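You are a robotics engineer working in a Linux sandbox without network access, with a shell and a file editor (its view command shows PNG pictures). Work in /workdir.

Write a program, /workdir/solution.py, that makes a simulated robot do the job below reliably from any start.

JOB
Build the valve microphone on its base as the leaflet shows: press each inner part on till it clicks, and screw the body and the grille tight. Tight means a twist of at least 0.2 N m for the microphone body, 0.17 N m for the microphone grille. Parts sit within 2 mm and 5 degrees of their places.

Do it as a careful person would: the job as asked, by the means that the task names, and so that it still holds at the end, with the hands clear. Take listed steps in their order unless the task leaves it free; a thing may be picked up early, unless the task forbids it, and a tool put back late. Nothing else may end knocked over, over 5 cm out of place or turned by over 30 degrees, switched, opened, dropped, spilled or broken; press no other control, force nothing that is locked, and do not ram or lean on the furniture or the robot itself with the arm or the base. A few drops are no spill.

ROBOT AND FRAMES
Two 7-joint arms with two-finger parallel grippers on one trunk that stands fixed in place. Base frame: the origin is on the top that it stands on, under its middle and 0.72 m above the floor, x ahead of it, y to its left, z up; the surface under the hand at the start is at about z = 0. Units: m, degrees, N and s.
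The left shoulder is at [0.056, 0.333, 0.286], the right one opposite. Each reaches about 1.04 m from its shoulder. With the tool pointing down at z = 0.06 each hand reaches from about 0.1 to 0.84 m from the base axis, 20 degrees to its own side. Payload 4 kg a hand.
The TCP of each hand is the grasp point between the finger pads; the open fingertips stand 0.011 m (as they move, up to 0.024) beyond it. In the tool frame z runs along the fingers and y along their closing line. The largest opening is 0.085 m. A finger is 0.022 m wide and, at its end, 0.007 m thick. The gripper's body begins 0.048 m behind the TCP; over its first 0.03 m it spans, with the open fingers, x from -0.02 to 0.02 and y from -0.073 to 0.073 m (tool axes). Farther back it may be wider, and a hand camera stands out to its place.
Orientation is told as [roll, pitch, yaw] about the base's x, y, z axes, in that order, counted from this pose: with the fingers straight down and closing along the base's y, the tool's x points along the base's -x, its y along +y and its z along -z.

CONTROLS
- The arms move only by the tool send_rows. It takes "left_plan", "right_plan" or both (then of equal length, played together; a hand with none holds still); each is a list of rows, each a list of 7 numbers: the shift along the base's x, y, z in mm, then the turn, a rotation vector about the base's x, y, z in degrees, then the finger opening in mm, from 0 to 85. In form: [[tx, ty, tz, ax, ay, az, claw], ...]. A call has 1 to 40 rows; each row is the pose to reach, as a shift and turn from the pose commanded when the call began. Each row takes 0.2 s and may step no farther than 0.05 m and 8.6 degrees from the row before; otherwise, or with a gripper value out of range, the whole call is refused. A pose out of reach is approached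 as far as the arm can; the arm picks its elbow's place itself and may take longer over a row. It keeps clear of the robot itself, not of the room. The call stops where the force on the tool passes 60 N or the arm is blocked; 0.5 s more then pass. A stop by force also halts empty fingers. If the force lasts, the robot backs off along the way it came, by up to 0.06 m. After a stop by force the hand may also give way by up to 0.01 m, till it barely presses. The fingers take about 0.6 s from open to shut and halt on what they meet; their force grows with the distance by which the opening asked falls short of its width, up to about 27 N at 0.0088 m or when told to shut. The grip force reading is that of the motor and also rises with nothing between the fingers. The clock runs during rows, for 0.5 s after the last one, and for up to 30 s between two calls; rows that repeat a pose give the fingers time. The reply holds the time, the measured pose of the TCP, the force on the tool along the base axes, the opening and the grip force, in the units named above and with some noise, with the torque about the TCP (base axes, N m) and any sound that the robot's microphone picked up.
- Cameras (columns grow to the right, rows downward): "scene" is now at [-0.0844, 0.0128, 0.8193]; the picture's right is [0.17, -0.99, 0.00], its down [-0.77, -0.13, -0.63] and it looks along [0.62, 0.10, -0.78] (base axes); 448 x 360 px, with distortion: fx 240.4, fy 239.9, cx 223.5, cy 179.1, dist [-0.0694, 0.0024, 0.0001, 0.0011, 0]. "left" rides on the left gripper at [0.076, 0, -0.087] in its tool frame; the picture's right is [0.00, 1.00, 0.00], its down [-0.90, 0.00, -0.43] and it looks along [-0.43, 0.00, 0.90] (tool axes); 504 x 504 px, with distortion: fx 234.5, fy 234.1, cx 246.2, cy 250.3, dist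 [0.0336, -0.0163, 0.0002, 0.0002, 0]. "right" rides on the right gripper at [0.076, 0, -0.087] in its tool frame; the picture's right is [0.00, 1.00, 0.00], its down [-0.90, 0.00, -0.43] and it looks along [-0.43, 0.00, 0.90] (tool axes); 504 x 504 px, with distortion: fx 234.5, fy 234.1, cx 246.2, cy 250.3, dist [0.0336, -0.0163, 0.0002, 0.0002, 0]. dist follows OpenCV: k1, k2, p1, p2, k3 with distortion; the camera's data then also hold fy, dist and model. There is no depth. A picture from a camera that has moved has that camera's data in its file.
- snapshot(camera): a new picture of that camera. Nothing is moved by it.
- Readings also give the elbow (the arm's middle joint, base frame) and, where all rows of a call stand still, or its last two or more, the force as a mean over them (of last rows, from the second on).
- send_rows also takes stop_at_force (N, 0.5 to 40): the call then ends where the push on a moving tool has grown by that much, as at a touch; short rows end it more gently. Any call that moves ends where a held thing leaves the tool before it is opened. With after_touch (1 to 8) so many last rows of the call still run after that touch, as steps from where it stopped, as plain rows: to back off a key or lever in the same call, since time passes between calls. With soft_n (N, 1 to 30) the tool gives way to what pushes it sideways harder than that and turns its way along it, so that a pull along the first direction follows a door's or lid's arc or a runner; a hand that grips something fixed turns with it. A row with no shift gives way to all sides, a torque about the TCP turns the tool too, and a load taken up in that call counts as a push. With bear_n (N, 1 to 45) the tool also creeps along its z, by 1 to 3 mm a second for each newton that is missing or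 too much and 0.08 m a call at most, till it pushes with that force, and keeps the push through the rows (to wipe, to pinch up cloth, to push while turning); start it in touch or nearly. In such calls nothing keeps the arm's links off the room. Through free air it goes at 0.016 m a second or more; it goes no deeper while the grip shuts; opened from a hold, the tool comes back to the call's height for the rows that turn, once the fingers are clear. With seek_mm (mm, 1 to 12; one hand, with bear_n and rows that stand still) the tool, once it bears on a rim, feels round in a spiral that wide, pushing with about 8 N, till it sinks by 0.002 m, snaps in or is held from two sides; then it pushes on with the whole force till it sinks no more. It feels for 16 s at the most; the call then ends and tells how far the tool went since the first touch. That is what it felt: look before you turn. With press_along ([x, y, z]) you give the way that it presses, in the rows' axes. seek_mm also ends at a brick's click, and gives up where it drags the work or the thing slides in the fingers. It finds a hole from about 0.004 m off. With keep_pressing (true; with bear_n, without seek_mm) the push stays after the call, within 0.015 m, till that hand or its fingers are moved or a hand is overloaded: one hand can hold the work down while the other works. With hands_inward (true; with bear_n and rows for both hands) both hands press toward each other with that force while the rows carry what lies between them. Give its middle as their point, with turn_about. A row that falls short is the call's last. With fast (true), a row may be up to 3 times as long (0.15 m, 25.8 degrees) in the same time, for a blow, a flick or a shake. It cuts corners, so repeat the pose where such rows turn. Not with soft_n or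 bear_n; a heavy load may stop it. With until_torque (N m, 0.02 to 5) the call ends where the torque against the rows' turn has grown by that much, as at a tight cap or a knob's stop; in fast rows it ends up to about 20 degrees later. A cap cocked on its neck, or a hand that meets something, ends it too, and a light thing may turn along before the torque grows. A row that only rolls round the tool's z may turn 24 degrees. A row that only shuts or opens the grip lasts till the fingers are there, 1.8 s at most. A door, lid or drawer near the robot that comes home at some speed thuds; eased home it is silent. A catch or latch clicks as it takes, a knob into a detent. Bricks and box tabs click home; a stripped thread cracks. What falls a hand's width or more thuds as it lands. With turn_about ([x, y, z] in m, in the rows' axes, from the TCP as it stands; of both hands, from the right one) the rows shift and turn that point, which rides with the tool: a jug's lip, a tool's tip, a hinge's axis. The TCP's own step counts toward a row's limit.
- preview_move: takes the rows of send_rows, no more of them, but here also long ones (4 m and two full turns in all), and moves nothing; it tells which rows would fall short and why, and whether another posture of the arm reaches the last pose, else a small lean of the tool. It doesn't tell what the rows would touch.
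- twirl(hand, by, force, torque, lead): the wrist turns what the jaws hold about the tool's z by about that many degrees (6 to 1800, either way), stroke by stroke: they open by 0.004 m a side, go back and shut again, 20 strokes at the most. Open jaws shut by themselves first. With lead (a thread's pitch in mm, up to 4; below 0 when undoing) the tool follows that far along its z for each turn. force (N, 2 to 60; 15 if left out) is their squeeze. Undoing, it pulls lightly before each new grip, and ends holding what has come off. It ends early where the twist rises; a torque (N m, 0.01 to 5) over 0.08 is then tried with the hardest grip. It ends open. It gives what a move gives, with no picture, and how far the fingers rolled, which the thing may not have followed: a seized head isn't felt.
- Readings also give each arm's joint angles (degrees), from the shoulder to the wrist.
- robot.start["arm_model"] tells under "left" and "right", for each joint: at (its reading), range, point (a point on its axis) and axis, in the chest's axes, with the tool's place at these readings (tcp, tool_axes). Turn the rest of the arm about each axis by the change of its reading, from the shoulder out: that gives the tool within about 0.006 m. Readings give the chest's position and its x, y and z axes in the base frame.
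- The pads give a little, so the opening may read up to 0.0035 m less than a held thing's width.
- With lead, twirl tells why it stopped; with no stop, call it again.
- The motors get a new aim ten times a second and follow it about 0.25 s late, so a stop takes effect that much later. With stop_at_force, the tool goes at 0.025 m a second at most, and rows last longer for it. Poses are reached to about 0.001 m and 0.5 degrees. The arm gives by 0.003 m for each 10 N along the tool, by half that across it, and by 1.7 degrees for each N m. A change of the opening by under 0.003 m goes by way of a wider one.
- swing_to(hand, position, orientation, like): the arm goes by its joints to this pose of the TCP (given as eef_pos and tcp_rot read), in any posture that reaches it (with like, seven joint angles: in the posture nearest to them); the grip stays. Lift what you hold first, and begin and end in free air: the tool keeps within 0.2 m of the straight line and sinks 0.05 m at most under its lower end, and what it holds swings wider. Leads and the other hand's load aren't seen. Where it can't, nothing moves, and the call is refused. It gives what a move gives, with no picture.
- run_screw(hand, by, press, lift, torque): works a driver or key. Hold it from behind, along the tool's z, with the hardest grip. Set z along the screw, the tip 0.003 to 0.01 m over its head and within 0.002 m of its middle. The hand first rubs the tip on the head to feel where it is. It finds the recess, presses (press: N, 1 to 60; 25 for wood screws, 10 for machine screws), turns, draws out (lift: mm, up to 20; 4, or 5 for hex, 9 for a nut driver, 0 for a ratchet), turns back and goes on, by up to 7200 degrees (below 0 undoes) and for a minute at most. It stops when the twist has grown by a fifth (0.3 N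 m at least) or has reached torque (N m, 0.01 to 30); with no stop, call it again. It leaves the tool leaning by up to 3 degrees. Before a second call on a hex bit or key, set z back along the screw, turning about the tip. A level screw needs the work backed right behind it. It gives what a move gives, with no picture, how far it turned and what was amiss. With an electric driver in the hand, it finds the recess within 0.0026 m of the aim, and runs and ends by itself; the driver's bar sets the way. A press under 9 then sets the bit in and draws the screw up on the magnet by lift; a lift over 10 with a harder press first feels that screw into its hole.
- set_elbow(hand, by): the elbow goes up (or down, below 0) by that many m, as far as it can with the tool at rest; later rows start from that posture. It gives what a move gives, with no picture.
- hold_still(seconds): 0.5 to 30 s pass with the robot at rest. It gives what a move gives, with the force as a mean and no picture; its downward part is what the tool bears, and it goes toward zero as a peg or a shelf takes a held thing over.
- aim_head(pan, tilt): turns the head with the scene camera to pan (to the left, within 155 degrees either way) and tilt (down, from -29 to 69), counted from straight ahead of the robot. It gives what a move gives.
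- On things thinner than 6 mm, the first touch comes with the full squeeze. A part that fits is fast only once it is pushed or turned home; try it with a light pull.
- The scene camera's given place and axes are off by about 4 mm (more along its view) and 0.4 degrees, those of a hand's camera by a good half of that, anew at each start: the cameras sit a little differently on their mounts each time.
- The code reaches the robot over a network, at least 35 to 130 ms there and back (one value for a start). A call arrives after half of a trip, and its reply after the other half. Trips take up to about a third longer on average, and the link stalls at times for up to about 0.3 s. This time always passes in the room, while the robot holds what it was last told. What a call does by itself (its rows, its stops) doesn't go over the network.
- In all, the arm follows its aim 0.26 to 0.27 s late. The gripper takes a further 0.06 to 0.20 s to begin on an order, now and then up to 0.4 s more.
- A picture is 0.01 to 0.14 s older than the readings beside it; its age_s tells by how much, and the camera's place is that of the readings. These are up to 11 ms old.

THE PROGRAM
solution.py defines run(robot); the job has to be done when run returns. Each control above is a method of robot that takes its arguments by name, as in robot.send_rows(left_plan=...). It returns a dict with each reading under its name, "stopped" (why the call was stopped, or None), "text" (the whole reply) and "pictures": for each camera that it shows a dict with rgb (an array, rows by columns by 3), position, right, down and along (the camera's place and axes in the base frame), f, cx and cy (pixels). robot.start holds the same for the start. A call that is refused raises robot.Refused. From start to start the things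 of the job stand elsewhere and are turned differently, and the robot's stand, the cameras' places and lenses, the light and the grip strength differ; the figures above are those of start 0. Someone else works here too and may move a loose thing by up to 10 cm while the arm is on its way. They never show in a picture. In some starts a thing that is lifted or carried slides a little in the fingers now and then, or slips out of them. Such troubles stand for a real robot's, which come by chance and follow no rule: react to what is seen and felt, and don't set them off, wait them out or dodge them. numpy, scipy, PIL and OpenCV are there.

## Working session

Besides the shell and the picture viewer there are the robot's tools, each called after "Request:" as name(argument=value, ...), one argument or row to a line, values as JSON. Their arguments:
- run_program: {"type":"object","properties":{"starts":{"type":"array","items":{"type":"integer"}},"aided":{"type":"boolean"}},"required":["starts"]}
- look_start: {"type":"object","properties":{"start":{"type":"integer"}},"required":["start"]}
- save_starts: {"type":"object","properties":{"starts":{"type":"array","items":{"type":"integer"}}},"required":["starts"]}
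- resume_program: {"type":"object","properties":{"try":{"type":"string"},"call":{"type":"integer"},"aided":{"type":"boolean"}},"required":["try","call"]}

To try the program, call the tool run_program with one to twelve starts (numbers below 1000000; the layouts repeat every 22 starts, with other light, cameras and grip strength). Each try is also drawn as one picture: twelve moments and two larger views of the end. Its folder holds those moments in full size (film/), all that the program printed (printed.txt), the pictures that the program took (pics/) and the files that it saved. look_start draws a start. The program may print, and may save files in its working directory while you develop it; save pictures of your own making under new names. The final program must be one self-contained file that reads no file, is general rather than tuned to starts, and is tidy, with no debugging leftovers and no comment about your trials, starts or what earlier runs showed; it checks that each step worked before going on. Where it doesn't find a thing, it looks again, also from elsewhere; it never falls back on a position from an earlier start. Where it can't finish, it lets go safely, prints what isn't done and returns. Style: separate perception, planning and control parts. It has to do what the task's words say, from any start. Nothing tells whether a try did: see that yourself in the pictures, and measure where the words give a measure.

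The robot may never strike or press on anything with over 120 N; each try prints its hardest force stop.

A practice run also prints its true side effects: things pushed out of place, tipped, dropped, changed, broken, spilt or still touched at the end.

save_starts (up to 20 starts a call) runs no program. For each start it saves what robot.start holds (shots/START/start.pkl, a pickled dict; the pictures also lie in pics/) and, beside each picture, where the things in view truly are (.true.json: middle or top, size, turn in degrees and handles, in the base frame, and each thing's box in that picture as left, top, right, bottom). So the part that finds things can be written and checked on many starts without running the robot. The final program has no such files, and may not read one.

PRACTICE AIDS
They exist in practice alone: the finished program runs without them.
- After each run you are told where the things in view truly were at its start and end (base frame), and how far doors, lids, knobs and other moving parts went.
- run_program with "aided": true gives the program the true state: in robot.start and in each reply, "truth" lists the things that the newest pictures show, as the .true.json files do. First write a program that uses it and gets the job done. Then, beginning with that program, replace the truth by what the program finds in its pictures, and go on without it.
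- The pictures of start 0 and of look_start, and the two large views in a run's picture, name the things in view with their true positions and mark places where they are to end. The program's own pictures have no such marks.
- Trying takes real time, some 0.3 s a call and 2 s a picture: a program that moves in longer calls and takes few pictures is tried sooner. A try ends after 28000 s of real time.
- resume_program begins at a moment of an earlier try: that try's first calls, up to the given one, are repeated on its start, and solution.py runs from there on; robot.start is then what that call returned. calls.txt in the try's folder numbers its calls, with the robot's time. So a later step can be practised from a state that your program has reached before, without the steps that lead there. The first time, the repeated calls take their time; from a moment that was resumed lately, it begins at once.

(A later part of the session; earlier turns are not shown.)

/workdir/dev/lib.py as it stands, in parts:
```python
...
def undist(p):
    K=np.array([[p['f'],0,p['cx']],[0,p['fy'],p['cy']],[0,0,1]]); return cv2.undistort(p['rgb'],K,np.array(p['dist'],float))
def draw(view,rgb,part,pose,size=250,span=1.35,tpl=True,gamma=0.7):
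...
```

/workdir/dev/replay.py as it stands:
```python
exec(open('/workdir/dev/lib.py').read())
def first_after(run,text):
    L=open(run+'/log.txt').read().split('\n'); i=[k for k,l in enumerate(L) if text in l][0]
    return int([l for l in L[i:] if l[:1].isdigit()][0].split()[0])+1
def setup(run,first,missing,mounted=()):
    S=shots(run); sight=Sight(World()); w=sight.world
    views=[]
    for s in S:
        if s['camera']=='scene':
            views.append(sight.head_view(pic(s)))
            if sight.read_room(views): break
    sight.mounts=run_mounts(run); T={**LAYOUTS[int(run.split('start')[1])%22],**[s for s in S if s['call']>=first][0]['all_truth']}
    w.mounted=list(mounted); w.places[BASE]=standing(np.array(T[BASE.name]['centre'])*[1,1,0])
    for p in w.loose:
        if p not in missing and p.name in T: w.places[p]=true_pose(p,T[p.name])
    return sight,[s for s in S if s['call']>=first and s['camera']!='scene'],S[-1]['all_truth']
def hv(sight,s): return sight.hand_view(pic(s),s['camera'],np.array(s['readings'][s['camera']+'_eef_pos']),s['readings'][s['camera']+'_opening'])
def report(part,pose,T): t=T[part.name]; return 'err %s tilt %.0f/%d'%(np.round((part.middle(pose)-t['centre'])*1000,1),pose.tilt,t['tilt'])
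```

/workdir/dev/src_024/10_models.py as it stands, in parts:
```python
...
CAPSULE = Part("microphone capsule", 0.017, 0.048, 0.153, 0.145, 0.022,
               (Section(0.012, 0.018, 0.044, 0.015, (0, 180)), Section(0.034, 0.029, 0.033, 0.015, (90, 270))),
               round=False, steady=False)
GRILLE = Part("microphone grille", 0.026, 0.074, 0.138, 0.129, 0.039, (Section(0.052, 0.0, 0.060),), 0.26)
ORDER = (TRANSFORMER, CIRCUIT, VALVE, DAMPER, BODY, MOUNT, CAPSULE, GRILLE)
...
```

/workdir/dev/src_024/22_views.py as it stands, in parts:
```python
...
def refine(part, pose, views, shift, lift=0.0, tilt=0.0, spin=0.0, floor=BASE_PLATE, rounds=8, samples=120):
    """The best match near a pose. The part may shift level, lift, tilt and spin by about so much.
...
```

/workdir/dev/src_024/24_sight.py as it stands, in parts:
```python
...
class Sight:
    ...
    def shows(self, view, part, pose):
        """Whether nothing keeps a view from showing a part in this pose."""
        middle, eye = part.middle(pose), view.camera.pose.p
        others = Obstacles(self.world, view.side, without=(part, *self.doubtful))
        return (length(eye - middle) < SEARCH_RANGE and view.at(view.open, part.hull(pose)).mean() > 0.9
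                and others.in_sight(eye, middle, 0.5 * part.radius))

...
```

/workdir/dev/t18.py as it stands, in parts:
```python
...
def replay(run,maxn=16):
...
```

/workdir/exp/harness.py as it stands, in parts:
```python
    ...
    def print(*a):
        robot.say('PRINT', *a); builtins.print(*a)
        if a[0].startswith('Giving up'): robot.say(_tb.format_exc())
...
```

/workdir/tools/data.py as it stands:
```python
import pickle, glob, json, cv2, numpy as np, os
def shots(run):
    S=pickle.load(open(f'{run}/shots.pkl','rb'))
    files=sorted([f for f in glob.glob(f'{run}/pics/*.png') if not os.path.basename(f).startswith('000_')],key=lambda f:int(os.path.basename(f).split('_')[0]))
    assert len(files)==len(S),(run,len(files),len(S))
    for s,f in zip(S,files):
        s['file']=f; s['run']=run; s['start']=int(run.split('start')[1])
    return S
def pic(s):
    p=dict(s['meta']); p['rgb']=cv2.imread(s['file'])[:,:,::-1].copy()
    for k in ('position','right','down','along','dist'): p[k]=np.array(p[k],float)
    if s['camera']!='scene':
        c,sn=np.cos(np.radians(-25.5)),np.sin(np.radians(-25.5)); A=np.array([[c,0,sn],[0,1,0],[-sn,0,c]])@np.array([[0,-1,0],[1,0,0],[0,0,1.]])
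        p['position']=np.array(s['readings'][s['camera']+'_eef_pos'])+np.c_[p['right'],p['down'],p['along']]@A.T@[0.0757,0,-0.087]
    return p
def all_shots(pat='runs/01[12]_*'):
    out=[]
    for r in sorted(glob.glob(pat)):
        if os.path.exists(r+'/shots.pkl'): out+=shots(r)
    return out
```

```bash
cd /workdir && cat src/40_control.py src/10_models.py
```

```text
# =====================================================================================
# Control: the arms
# =====================================================================================

ROW_SHIFT, ROW_TURN = 0.04, 7.0     # the longest row in free air
SQUEEZE = 0.010                     # the opening asked falls short of a part's width by this


class Mishap(Exception):
    """A step did not go as planned. It may be tried again."""


class Refused(Mishap):
    """The robot has refused a call."""


class NoWay(Mishap):
    """An arm can't get to where it was to go."""


class Dropped(Mishap):
    """A part has left the fingers."""

    def __init__(self, part, place):
        super().__init__(f"the {part.name} slipped out of the fingers")
        self.part, self.place = part, place


class Hopeless(Exception):
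    """The job can't be finished."""


class Rig:
    """The robot, its latest readings and all that it has heard."""

    def __init__(self, robot):
        self.robot, self.readings, self.sounds = robot, robot.start, []

    def call(self, control, **arguments):
        try:
            reply = getattr(self.robot, control)(**arguments)
        except self.robot.Refused as refusal:
            raise Refused(f"{control} was refused: {refusal}") from None
        self.readings = reply
        self.sounds += [line for line in reply["text"].splitlines() if line.startswith("heard")]
        return reply

    def picture(self, camera):
        return self.robot.snapshot(camera=camera)["pictures"][camera]

    def heard(self, sound, since):
        return any(sound in line for line in self.sounds[since:])


def straight(start, goal, step=ROW_SHIFT):
    """Poses, one a row, along the straight line from start to goal."""
    spin = rotation_vector(goal.R @ start.R.T)
    count = int(max(length(goal.p - start.p) / step, length(spin) / ROW_TURN)) + 1
    share = np.linspace(0.0, 1.0, count + 1)[1:, None]
    return Pose(start.p + share * (goal.p - start.p),
                Rotation.from_rotvec(share * spin, degrees=True).as_matrix() @ start.R)


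def swings(side, start, end):
    """Postures that cut the way from one posture to another into stretches without a wide bow or a dip."""
    points = forward(side, np.linspace(start, end, 9))[2].p
    bow = length(points - np.linspace(points[0], points[-1], 9)).max()
    if bow < 0.14 and points[:, 2].min() > points[[0, -1], 2].min() - 0.03:
        return [end]
    return swings(side, start, (start + end) / 2) + swings(side, (start + end) / 2, end)


class Arm:
    def __init__(self, rig, side):
        self.rig, self.side = rig, side
        self.claw = WIDE_OPEN       # the opening asked
        self.part = None            # what it holds, and how
        self.grasp = None

    def reading(self, name):
        return np.array(self.rig.readings[f"{self.side}_{name}"], float)

    @property
    def pose(self):
        turned = Rotation.from_euler("xyz", self.reading("tcp_rot"), degrees=True).as_matrix()
        return Pose(self.reading("eef_pos"), turned @ TOOL_DOWN)

    @property
    def opening(self):
        return float(self.reading("opening"))

    @property
    def posture(self):
        return inverse(self.side, self.pose)[0]

    @property
    def load_pose(self):
        return self.pose @ self.grasp.hold.inverse()

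    def balls(self):
        hand = hand_balls(max(self.opening, self.claw))
        return hand if self.part is None else np.concatenate([hand, load_balls(self.part, self.grasp.hold)])

    # ---- moves

    def command(self, control, **arguments):
        """Calls one of the robot's controls; tells why it stopped, if it did."""
        stopped = self.rig.call(control, **arguments)["stopped"]
        if self.part is not None and self.opening < self.grasp.width - 0.006:
            part = self.part
            self.release(self.grasp.opening)
            raise Dropped(part, self.pose.p * [1.0, 1.0, 0.0])
        return stopped

    def send(self, rows, **options):
        """Plays rows of shift (m) and turn."""
        plan = [[*map(float, row[:3] * 1000), *map(float, row[3:]), float(self.claw * 1000)] for row in rows]
        return self.command("send_rows", **{f"{self.side}_plan": plan}, **options)

    def stay(self, rows, **options):
        return self.send(np.zeros((rows, 6)), **options)

    def follow(self, poses, rest=1, **options):
        """Goes through the poses in as few calls as can be; tells why it stopped, if it did."""
        first = 0
        while first < len(poses.p):
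            here, ahead = self.pose, poses[first:first + 40 - rest]
            rows = np.c_[ahead.p - here.p, rotation_vector(ahead.R @ here.R.T)]
            rows = rows[:np.argmax(np.r_[length(rows[:, 3:]), 180.0] > 150.0)]
            if not len(rows) or length(rows[0, :3]) > 0.049 or length(rows[0, 3:]) > 8.5:
                return "the hand fell short of its way"
            first += len(rows)
            stopped = self.send(np.concatenate([rows] + [rows[-1:]] * rest), **options)
            if stopped:
                return stopped
        return None

    def move_to(self, goal, step=ROW_SHIFT):
        self._require(self.follow(straight(self.pose, goal, step)))

    def _require(self, stopped):
        if stopped:
            raise Mishap(f"the {self.side} arm was stopped: {stopped}")

    def steered(self, goal, point):
        """A pose that puts a point of the tool's frame where the goal does, sparing small turns.

        The joints' play makes a small turn cost more accuracy than it gains.
        """
        R = self.pose.R
        if length(rotation_vector(goal.R @ R.T)) > 0.9:
            return goal
        return Pose(goal.p + (goal.R - R) @ point, R)

    def feel_to(self, goal, step=0.002, force=3.0, point=np.zeros(3)):
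        """Goes to a pose slowly; True if it touched something. A touch counts when it repeats."""
        since = len(self.rig.sounds)
        for attempt in range(5):
            before = self.pose
            if not self.follow(straight(before, self.steered(goal, point), step), stop_at_force=force):
                return False
            progress = (self.pose.p - before.p) @ unit(goal.p - before.p)
            if self.rig.sounds[since:] or attempt and progress < 0.0007:
                break
            step = min(step, 0.002)
        return True

    def travel(self, path):
        """Follows a path of postures: by the joints, which keeps the elbow up, or else by rows."""
        for start, end in zip(path, path[1:]):
            for posture in swings(self.side, start, end):
                if not self.swing(posture):
                    rows = np.linspace(self.posture, posture, 2 + int(np.abs(posture - self.posture).sum() / 2.5))
                    self._require(self.follow(forward(self.side, rows[1:])[2]))
        if self.part is None and abs(self.opening - self.claw) > 0.004:
            self.stay(3)

    def swing(self, posture):
        """Goes to a posture by the joints; False if the robot refuses to."""
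        tool = forward(self.side, posture)[2]
        orientation = roll_pitch_yaw(tool.R @ TOOL_DOWN)
        try:
            self._require(self.command("swing_to", hand=self.side, position=tool.p.tolist(),
                                       orientation=orientation.tolist(), like=posture.tolist()))
        except Refused:
            return False
        return True

    # ---- the fingers

    def set_opening(self, width):
        self.claw = float(np.clip(width, 0.0, WIDE_OPEN))
        self.stay(3)

    def grip(self, part, grasp):
        """Shuts the fingers; True if something as wide as the part is between them."""
        self.set_opening(grasp.width - SQUEEZE)
        if -0.004 < self.opening - grasp.width < 0.003:
            self.part, self.grasp = part, grasp
        return self.part is not None

    def release(self, width):
        self.part = None
        self.set_opening(width)


# =====================================================================================
# Models: the parts, as the leaflet shows them
# =====================================================================================


@dataclass(frozen=True)
class Section:
    """A stretch of a part's axis by which it can be held."""
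    width: float
    low: float
    high: float
    floor: float = -1.0     # the pads have to stay above this, where the part is wider below
    yaws: tuple = tuple(range(0, 360, 15))


@dataclass(frozen=True, eq=False)
class Part:
    """A part. Its frame has its origin in the middle of its bottom and z along its axis."""
    name: str
    radius: float
    height: float
    entry: float = 0.0      # its bottom's height where it meets the rim of its seat
    seat: float = 0.0       # its bottom's height when it is home
    grip_tip: float = 0.0   # the fingertips' height above its bottom while it is mounted
    sections: tuple = ()    # the first one is held while it is mounted
    torque: float = 0.0     # the twist to screw it on with; none if it is pressed on
    round: bool = True      # if not, it has two faces, along its y, and one is to face the base's front
    steady: bool = True     # whether it can be relied on to stand when it is set down

    @property
    def top(self):
        return self.seat + self.height

    @property
    def size(self):
        """The radius of the ball that holds it."""
        return float(np.hypot(self.radius, self.height / 2))

    @property
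    def tall(self):
        return self.height > 2.5 * self.radius

    @property
    def grip_width(self):
        return self.sections[0].width

    def middle(self, pose):
        return pose.p + pose.axis * self.height / 2

    def hull(self, pose):
        """Points all over the cylinder that holds it."""
        heights = np.linspace(0.0, self.height, 2 + int(self.height / 0.025))
        ring = self.radius * heading(np.arange(0.0, 360.0, 45.0))
        return pose.to_world((ring + heights[:, None, None] * UP).reshape(-1, 3))

    def gap(self, pose, points):
        """How far points are from that cylinder; below zero inside it."""
        x, y, z = pose.to_local(points).T
        return cylinder_gap(np.hypot(x, y) - self.radius, np.maximum(-z, z - self.height))


BASE = Part("microphone base", 0.075, 0.035)
BASE_PLATE = 0.015
BADGE_RADIUS, BADGE_HEIGHT = 0.027, 0.021       # the badge on its collar marks the base's front
TRANSFORMER = Part("output transformer", 0.015, 0.033, 0.035, 0.025, 0.0135,
                   (Section(0.030, 0.0, 0.026),))
CIRCUIT = Part("round circuit board", 0.0205, 0.020, 0.058, 0.051, 0.0125,
               (Section(0.023, 0.010, 0.020, 0.0115), Section(0.041, 0.008, 0.010)))
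VALVE = Part("microphone valve", 0.0105, 0.053, 0.071, 0.065, 0.028, (Section(0.021, 0.009, 0.047),))
DAMPER = Part("valve damper", 0.0145, 0.015, 0.118, 0.106, 0.004, (Section(0.029, 0.0, 0.015),))
BODY = Part("microphone body", 0.026, 0.113, 0.035, 0.025, 0.068, (Section(0.052, 0.0, 0.103),), 0.30)
MOUNT = Part("capsule mount", 0.0205, 0.021, 0.138, 0.132, 0.0135,
             (Section(0.019, 0.012, 0.021, 0.013), Section(0.041, 0.007, 0.011)))
CAPSULE = Part("microphone capsule", 0.017, 0.048, 0.153, 0.145, 0.022,
               (Section(0.012, 0.018, 0.044, 0.015, (0, 180)), Section(0.034, 0.029, 0.033, 0.015, (90, 270))),
               round=False, steady=False)
GRILLE = Part("microphone grille", 0.026, 0.074, 0.138, 0.129, 0.039, (Section(0.052, 0.0, 0.060),), 0.26)
ORDER = (TRANSFORMER, CIRCUIT, VALVE, DAMPER, BODY, MOUNT, CAPSULE, GRILLE)

THREAD_PITCH = 0.0015
BOARD_TOP = 0.009

# The leaflet's frame: origin in the middle of the card's lower edge, x the way it faces.
LEAFLET_WIDTH, LEAFLET_HEIGHT, LEAFLET_LEAN, LEAFLET_DEPTH = 0.42, 0.264, 0.15, 0.193


@dataclass
class World:
    """What is known of the table."""
    table: np.ndarray = None                        # the corners of its mat, anticlockwise
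    leaflet: Pose = None
    places: dict = field(default_factory=dict)      # the base and the loose parts -> Pose
    front: float = None                             # the bearing of the base's badge
    mounted: list = field(default_factory=list)

    @property
    def loose(self):
        return [part for part in ORDER if part not in self.mounted]

    @property
    def missing(self):
        return [part for part in [BASE] + self.loose if part not in self.places]

    @property
    def stack_top(self):
        return max(part.top for part in [BASE] + self.mounted)
```

```bash
cd /workdir && grep -n -v '^[0-9]' runs/025_start208/log.txt | sed -n 60,140p | cut -c1-200; ls runs/025_start208/pics | sed -n 1,5p; cat dev/lib.py | head -60
```

```text
245:# settle damper True [0.97] err=[-0.7, -0.3, -0.5] tilt 0/0
253:# held damper err=[-0.3, 0.2, -0.5] tilt 0/0
254:# settle base True [1.2] err=[-0.8, -0.5, -0.5] tilt 0/0
266:# TOP damper 0.0
267:# ====== microphone body {'name': 'microphone body', 'centre': [0.135, 0.001, 0.057], 'size': [0.052, 0.052, 0.113], 'yaw': -25.0, 'tilt': 0, 'foot_top_z': [0.0, 0.113]}
273:# settle body True [1.13, 1.16] err=[-0.8, 0.6, -0.5] tilt 0/0
274:# grasp ('left', 1.1, 0.052, 0.076, 'slant 0', None, 0.0) 0.0s
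278:# settle body True [1.03] err=[-0.2, 0.1, -0.5] tilt 0/0
281:# settle body True [1.05] err=[-0.6, -0.3, -0.5] tilt 0/0
289:# held body err=[-0.5, 0.6, -0.0] tilt 0/0
290:# settle base True [1.05] err=[-1.0, -0.2, -0.5] tilt 0/0
312:# TOP body 0.3
313:# ====== capsule mount {'name': 'capsule mount', 'centre': [0.363, 0.139, 0.011], 'size': [0.041, 0.041, 0.021], 'yaw': 163.0, 'tilt': 0, 'foot_top_z': [0.0, 0.021]}
318:# GONE [('capsule', 'err=[-0.4, 0.3, 0.0] tilt 0/0')]
319:# GONE [('capsule', 'err=[-0.4, 0.3, 0.0] tilt 0/0')]
320:# LOSE capsule {'name': 'microphone capsule', 'centre': [0.128, 0.177, 0.024], 'size': [0.034, 0.014, 0.048], 'yaw': -61.0, 'tilt': 0, 'foot_top_z': [0.0, 0.048]}
321:# searched 1.1s missing ['capsule'] hints [] unsearched 430
324:# searched 0.6s missing ['capsule'] hints [] unsearched 381
329:# searched 1.1s missing ['capsule'] hints [] unsearched 347
333:# searched 0.1s missing ['capsule'] hints [('capsule', 1.07)] unsearched 333
336:#   hint capsule 1.07 FOUND err=[0.2, 0.1, 0.0] tilt 0/0
337:# searched 0.1s missing [] hints [] unsearched 327
340:# GONE [('capsule', 'err=[0.2, 0.1, 0.0] tilt 0/0')]
341:# GONE [('capsule', 'err=[0.2, 0.1, 0.0] tilt 0/0')]
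342:# LOSE capsule {'name': 'microphone capsule', 'centre': [0.128, 0.177, 0.024], 'size': [0.034, 0.014, 0.048], 'yaw': -61.0, 'tilt': 0, 'foot_top_z': [0.0, 0.048]}
343:# searched 1.0s missing ['capsule'] hints [] unsearched 430
346:# searched 0.6s missing ['capsule'] hints [] unsearched 380
351:# searched 0.6s missing ['capsule'] hints [] unsearched 346
355:# searched 0.1s missing ['capsule'] hints [('capsule', 1.07)] unsearched 332
358:#   hint capsule 1.07 FOUND err=[0.0, 0.1, 0.0] tilt 0/0
359:# searched 0.1s missing [] hints [] unsearched 326
362:# GONE [('capsule', 'err=[0.0, 0.1, 0.0] tilt 0/0')]
363:# GONE [('capsule', 'err=[0.0, 0.1, 0.0] tilt 0/0')]
364:# LOSE capsule {'name': 'microphone capsule', 'centre': [0.128, 0.177, 0.024], 'size': [0.034, 0.014, 0.048], 'yaw': -61.0, 'tilt': 0, 'foot_top_z': [0.0, 0.048]}
365:# searched 1.0s missing ['capsule'] hints [] unsearched 430
368:# searched 0.6s missing ['capsule'] hints [] unsearched 380
373:# searched 1.1s missing ['capsule'] hints [] unsearched 346
377:# searched 0.1s missing ['capsule'] hints [('capsule', 1.07)] unsearched 332
380:#   hint capsule 1.07 FOUND err=[0.0, 0.2, 0.0] tilt 0/0
381:# searched 0.1s missing [] hints [] unsearched 326
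384:# GONE [('capsule', 'err=[0.0, 0.2, 0.0] tilt 0/0')]
385:# GONE [('capsule', 'err=[0.0, 0.2, 0.0] tilt 0/0')]
386:# LOSE capsule {'name': 'microphone capsule', 'centre': [0.128, 0.177, 0.024], 'size': [0.034, 0.014, 0.048], 'yaw': -61.0, 'tilt': 0, 'foot_top_z': [0.0, 0.048]}
387:# searched 1.0s missing ['capsule'] hints [] unsearched 430
390:# searched 0.6s missing ['capsule'] hints [] unsearched 381
395:# searched 0.6s missing ['capsule'] hints [] unsearched 347
399:# searched 0.1s missing ['capsule'] hints [('capsule', 1.08)] unsearched 333
402:#   hint capsule 1.08 FOUND err=[0.1, 0.1, 0.0] tilt 0/0
403:# searched 0.2s missing [] hints [] unsearched 326
406:# GONE [('capsule', 'err=[0.1, 0.1, 0.0] tilt 0/0')]
407:# GONE [('capsule', 'err=[0.1, 0.1, 0.0] tilt 0/0')]
408:# LOSE capsule {'name': 'microphone capsule', 'centre': [0.128, 0.177, 0.024], 'size': [0.034, 0.014, 0.048], 'yaw': -61.0, 'tilt': 0, 'foot_top_z': [0.0, 0.048]}
409:# searched 1.1s missing ['capsule'] hints [] unsearched 430
412:# searched 0.6s missing ['capsule'] hints [] unsearched 380
417:# searched 0.6s missing ['capsule'] hints [] unsearched 347
421:# searched 0.1s missing ['capsule'] hints [('capsule', 1.04)] unsearched 333
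424:#   hint capsule 1.04 FOUND err=[0.1, 0.3, 0.0] tilt 0/0
425:# searched 0.2s missing [] hints [] unsearched 327
428:# GONE [('capsule', 'err=[0.1, 0.3, 0.0] tilt 0/0')]
429:# GONE [('capsule', 'err=[0.1, 0.3, 0.0] tilt 0/0')]
430:# LOSE capsule {'name': 'microphone capsule', 'centre': [0.128, 0.177, 0.024], 'size': [0.034, 0.014, 0.048], 'yaw': -61.0, 'tilt': 0, 'foot_top_z': [0.0, 0.048]}
431:# searched 1.0s missing ['capsule'] hints [] unsearched 430
434:# searched 0.6s missing ['capsule'] hints [] unsearched 380
439:# searched 0.6s missing ['capsule'] hints [('capsule', 0.52)] unsearched 346
444:#   hint capsule 0.52 refuted err=[90.6, -32.6, -12.8] tilt 89/0
445:# searched 0.9s missing ['capsule'] hints [('capsule', 0.89)] unsearched 340
448:#   hint capsule 0.89 FOUND err=[-0.0, 0.3, -0.0] tilt 0/0
449:# searched 0.1s missing [] hints [] unsearched 340
452:# GONE [('capsule', 'err=[-0.0, 0.3, -0.0] tilt 0/0')]
453:# GONE [('capsule', 'err=[-0.0, 0.3, -0.0] tilt 0/0')]
454:# LOSE capsule {'name': 'microphone capsule', 'centre': [0.128, 0.177, 0.024], 'size': [0.034, 0.014, 0.048], 'yaw': -61.0, 'tilt': 0, 'foot_top_z': [0.0, 0.048]}
455:# searched 1.0s missing ['capsule'] hints [] unsearched 430
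458:# searched 0.1s missing ['capsule'] hints [] unsearched 380
463:# searched 0.6s missing ['capsule'] hints [] unsearched 346
467:# searched 0.1s missing ['capsule'] hints [('capsule', 1.04)] unsearched 332
470:#   hint capsule 1.04 FOUND err=[0.2, 0.3, 0.0] tilt 0/0
471:# searched 0.1s missing [] hints [] unsearched 326
474:# GONE [('capsule', 'err=[0.2, 0.3, 0.0] tilt 0/0')]
475:# GONE [('capsule', 'err=[0.2, 0.3, 0.0] tilt 0/0')]
476:# LOSE capsule {'name': 'microphone capsule', 'centre': [0.128, 0.177, 0.024], 'size': [0.034, 0.014, 0.048], 'yaw': -61.0, 'tilt': 0, 'foot_top_z': [0.0, 0.048]}
477:# searched 1.0s missing ['capsule'] hints [] unsearched 431
000_left.json
000_left.png
000_right.json
000_right.png
000_scene.json
import os; os.environ['OPENBLAS_NUM_THREADS']='1'
import sys, os, pickle, time, glob; sys.path.insert(0,'/workdir/tools'); os.chdir('/workdir')
from data import *; from mont import mont
for _f in sorted(glob.glob('/workdir/src/*.py')): exec(compile(open(_f).read(),_f,'exec'))
cv2.setNumThreads(1)
np.set_printoptions(precision=2,suppress=True,linewidth=200)
ALL=(BASE,)+ORDER; BYNAME={p.name:p for p in ALL}; EYE=Pose(np.zeros(3),np.eye(3))
def true_pose(part, t):
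    c = np.array(t['centre'], float)
    if t['tilt'] < 3:
        return Pose(np.r_[c[:2], 0.009 if t['foot_top_z'][0] > 0.005 else 0.0], turn_z(float(t['yaw'])))
    R = turn_z(float(t['yaw'])) @ turn_y(float(t['tilt']))
    return Pose(c - R[:, 2] * part.height / 2, R)
def true_leaflet(T):
    t=T.get('microphone leaflet')
    if t is None: return None
    R = turn_z(t['yaw'] - 90.0); return Pose(np.r_[t['centre'][:2], 0] + R[:, 0] * LEAFLET_DEPTH / 2, R)
def undist(p):
    K=np.array([[p['f'],0,p['cx']],[0,p['fy'],p['cy']],[0,0,1]]); return cv2.undistort(p['rgb'],K,np.array(p['dist'],float))
def draw(view,rgb,part,pose,size=250,span=1.35,tpl=True,gamma=0.7):
    cam=view.camera; c=part.middle(pose); uv=cam.project(c); d=cam.pose.to_local(c)[2]
    r=cam.focal[0]*np.hypot(part.radius,part.height/2)*span/d*(length(c-cam.pose.p)/d)**0.7; k=size/2/r
    M=np.array([[k,0,size/2-uv[0]*k],[0,k,size/2-uv[1]*k]])
    im=cv2.warpAffine(np.ascontiguousarray(rgb[:,:,::-1]),M,(size,size),flags=cv2.INTER_CUBIC)
    im=(255*(im/255.)**gamma).astype(np.uint8)
    if tpl:
        t=Template(part,pose,view)
        for u in cam.project(pose.to_world(t.points[:t.count]))@M[:,:2].T+M[:,2]: cv2.circle(im,(int(u[0]*16),int(u[1]*16)),14,(0,255,255),-1,cv2.LINE_AA,4)
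    return im
def calibrated():
    mounts,inst=pickle.load(open('dev/ba.pkl','rb'))
    def mount(s):
        x=mounts.get((s['run'],s['camera']),np.zeros(7)); return Pose(x[:3],Rotation.from_rotvec(x[3:6]).as_matrix())
    def place(s,part):
        tp=true_pose(part,s['all_truth'][part.name]); k=(s['run'],part.name,tuple(np.round(tp.p[:2],2)))
        return Pose(*inst[k]) if k in inst and tp.tilt<3 else None
    return mount,place
def tool_of(s,side):
    r=s['readings']; return Pose(np.array(r[side+'_eef_pos'],float),Rotation.from_euler('xyz',r[side+'_tcp_rot'],degrees=True).as_matrix()@TOOL_DOWN)
def mkview(s,mount=None,mats=None):
    p=pic(s); pose=Pose(p["position"],Sight._axes(p))@(mount or EYE); return View(p,s["camera"],pose,covers_of(s),[] if mats is None else mats)
def covers_of(s):
    if s['camera']!='scene': return [tool_of(s,s['camera']).to_world(c) for c in gripper_solids(s['readings'][s['camera']+'_opening'])]
    rods=[]
    for side in SIDES:
        tool=tool_of(s,side); elbow=np.array(s['readings'][side+'_elbow']); wrist=tool.backed(WRIST_TO_TCP).p
        rods+=[(SHOULDER[side]*[1,1,0],SHOULDER[side],0.06),(SHOULDER[side],elbow,0.075),(elbow,wrist,0.075),(wrist,tool.p,0.09)]
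    return [(np.linspace(a,b,6)[:,None]+r*unit(CUBE)).reshape(-1,3) for a,b,r in rods]
LAYOUTS=pickle.load(open('exp/layouts.pkl','rb'))
def survey_shots():
    out=[]
    for run in sorted(glob.glob('runs/010_*')):
        if not os.path.exists(run+'/survey.pkl'): continue
        log,T=pickle.load(open(run+'/survey.pkl','rb')); files=sorted(f for f in glob.glob(run+'/pics/*.png') if '/000_' not in f); st=int(run.split('start')[1])
        for (cam,p,h,qs),f in zip(log,files):
            r={}
            for side in SIDES:
                e,w,t=forward(side,qs[side])
                if side==cam: t=Pose(h[0],h[1])
                r.update({side+'_eef_pos':t.p,side+'_tcp_rot':Rotation.from_matrix(t.R@TOOL_DOWN).as_euler('xyz',degrees=True),side+'_elbow':e,side+'_opening':0.085})
```

```bash
cd /workdir && cat > dev/t60.py <<'E'
exec(open('/workdir/dev/replay.py').read())
run='runs/025_start208'
sight,S,T=setup(run,243,(),ORDER[:5])
s=[s for s in S if s['call']>=244][0]; print(s['call'],s['camera'])
v=hv(sight,s); w=sight.world
print({p.name:np.round(q.p,3) for p,q in w.places.items()})
print('shows',sight.shows(v,CAPSULE,w.places[CAPSULE]), refine(CAPSULE,w.places[CAPSULE],[v],0.003,rounds=4).scores)
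sight.doubtful[GRILLE]=None
print('shows w/ doubtful grille',sight.shows(v,CAPSULE,w.places[CAPSULE]))
p=pic(s); rgb=undist(p)
a=draw(v,rgb,CAPSULE,w.places[CAPSULE],504,3.0)
cv2.imwrite('dev/x60.png',np.hstack([rgb[:,:,::-1],a]))
E
python3 dev/t60.py; grep -n "grille" runs/025_start208/log.txt | head -12 | cut -c1-200
```

```text
245 left
{'microphone base': array([0.6 , 0.23, 0.  ]), 'capsule mount': array([0.36, 0.14, 0.  ]), 'microphone capsule': array([0.13, 0.18, 0.  ]), 'microphone grille': array([0.19, 0.13, 0.01])}
shows False [0.19]
shows w/ doubtful grille True
15:# searched 1.1s missing ['transformer', 'board', 'valve', 'damper', 'body', 'mount', 'capsule', 'grille'] hints [('damper', 0.74), ('transformer', 1.09), ('board', 0.85), ('valve', 0.82), ('valve',
16:# searched 0.1s missing ['transformer', 'board', 'valve', 'damper', 'body', 'mount', 'capsule', 'grille'] hints [('damper', 0.74), ('transformer', 1.09), ('board', 0.85), ('valve', 0.82), ('valve',
17:# searched 0.1s missing ['transformer', 'board', 'valve', 'damper', 'body', 'mount', 'capsule', 'grille'] hints [('damper', 0.74), ('transformer', 1.09), ('board', 0.85), ('valve', 0.82), ('valve',
29:# searched 0.6s missing ['board', 'valve', 'damper', 'body', 'mount', 'capsule', 'grille'] hints [('damper', 0.74), ('board', 0.85), ('valve', 0.82), ('valve', 0.82), ('valve', 0.82), ('damper', 0.
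32:# searched 1.1s missing ['valve', 'damper', 'body', 'mount', 'capsule', 'grille'] hints [('damper', 0.74), ('valve', 0.82), ('valve', 0.82), ('valve', 0.82), ('damper', 0.89), ('valve', 1.03), ('mo
34:# searched 1.0s missing ['valve', 'damper', 'body', 'mount', 'capsule', 'grille'] hints [('damper', 0.74), ('valve', 0.82), ('valve', 0.82), ('valve', 0.82), ('damper', 0.89), ('valve', 1.03), ('mo
40:# searched 0.3s missing ['valve', 'damper', 'body', 'capsule', 'grille'] hints [('damper', 0.74), ('valve', 0.82), ('valve', 0.82), ('valve', 0.82), ('damper', 0.89), ('valve', 1.03)] unsearched 33
44:# searched 0.1s missing ['damper', 'body', 'capsule', 'grille'] hints [('damper', 0.74), ('damper', 0.89)] unsearched 327
48:# searched 0.1s missing ['body', 'capsule', 'grille'] hints [] unsearched 306
51:# searched 0.1s missing ['body', 'capsule', 'grille'] hints [('body', 1.01), ('grille', 0.89), ('capsule', 0.76)] unsearched 262
55:#   hint grille 0.89 FOUND err=[0.2, -0.2, -0.0] tilt 0/0?
1201:# ====== microphone grille {'name': 'microphone grille', 'centre': [0.193, 0.132, 0.046], 'size': [0.052, 0.052, 0.074], 'yaw': -14.0, 'tilt': 0, 'foot_top_z': [0.009, 0.084]}
```

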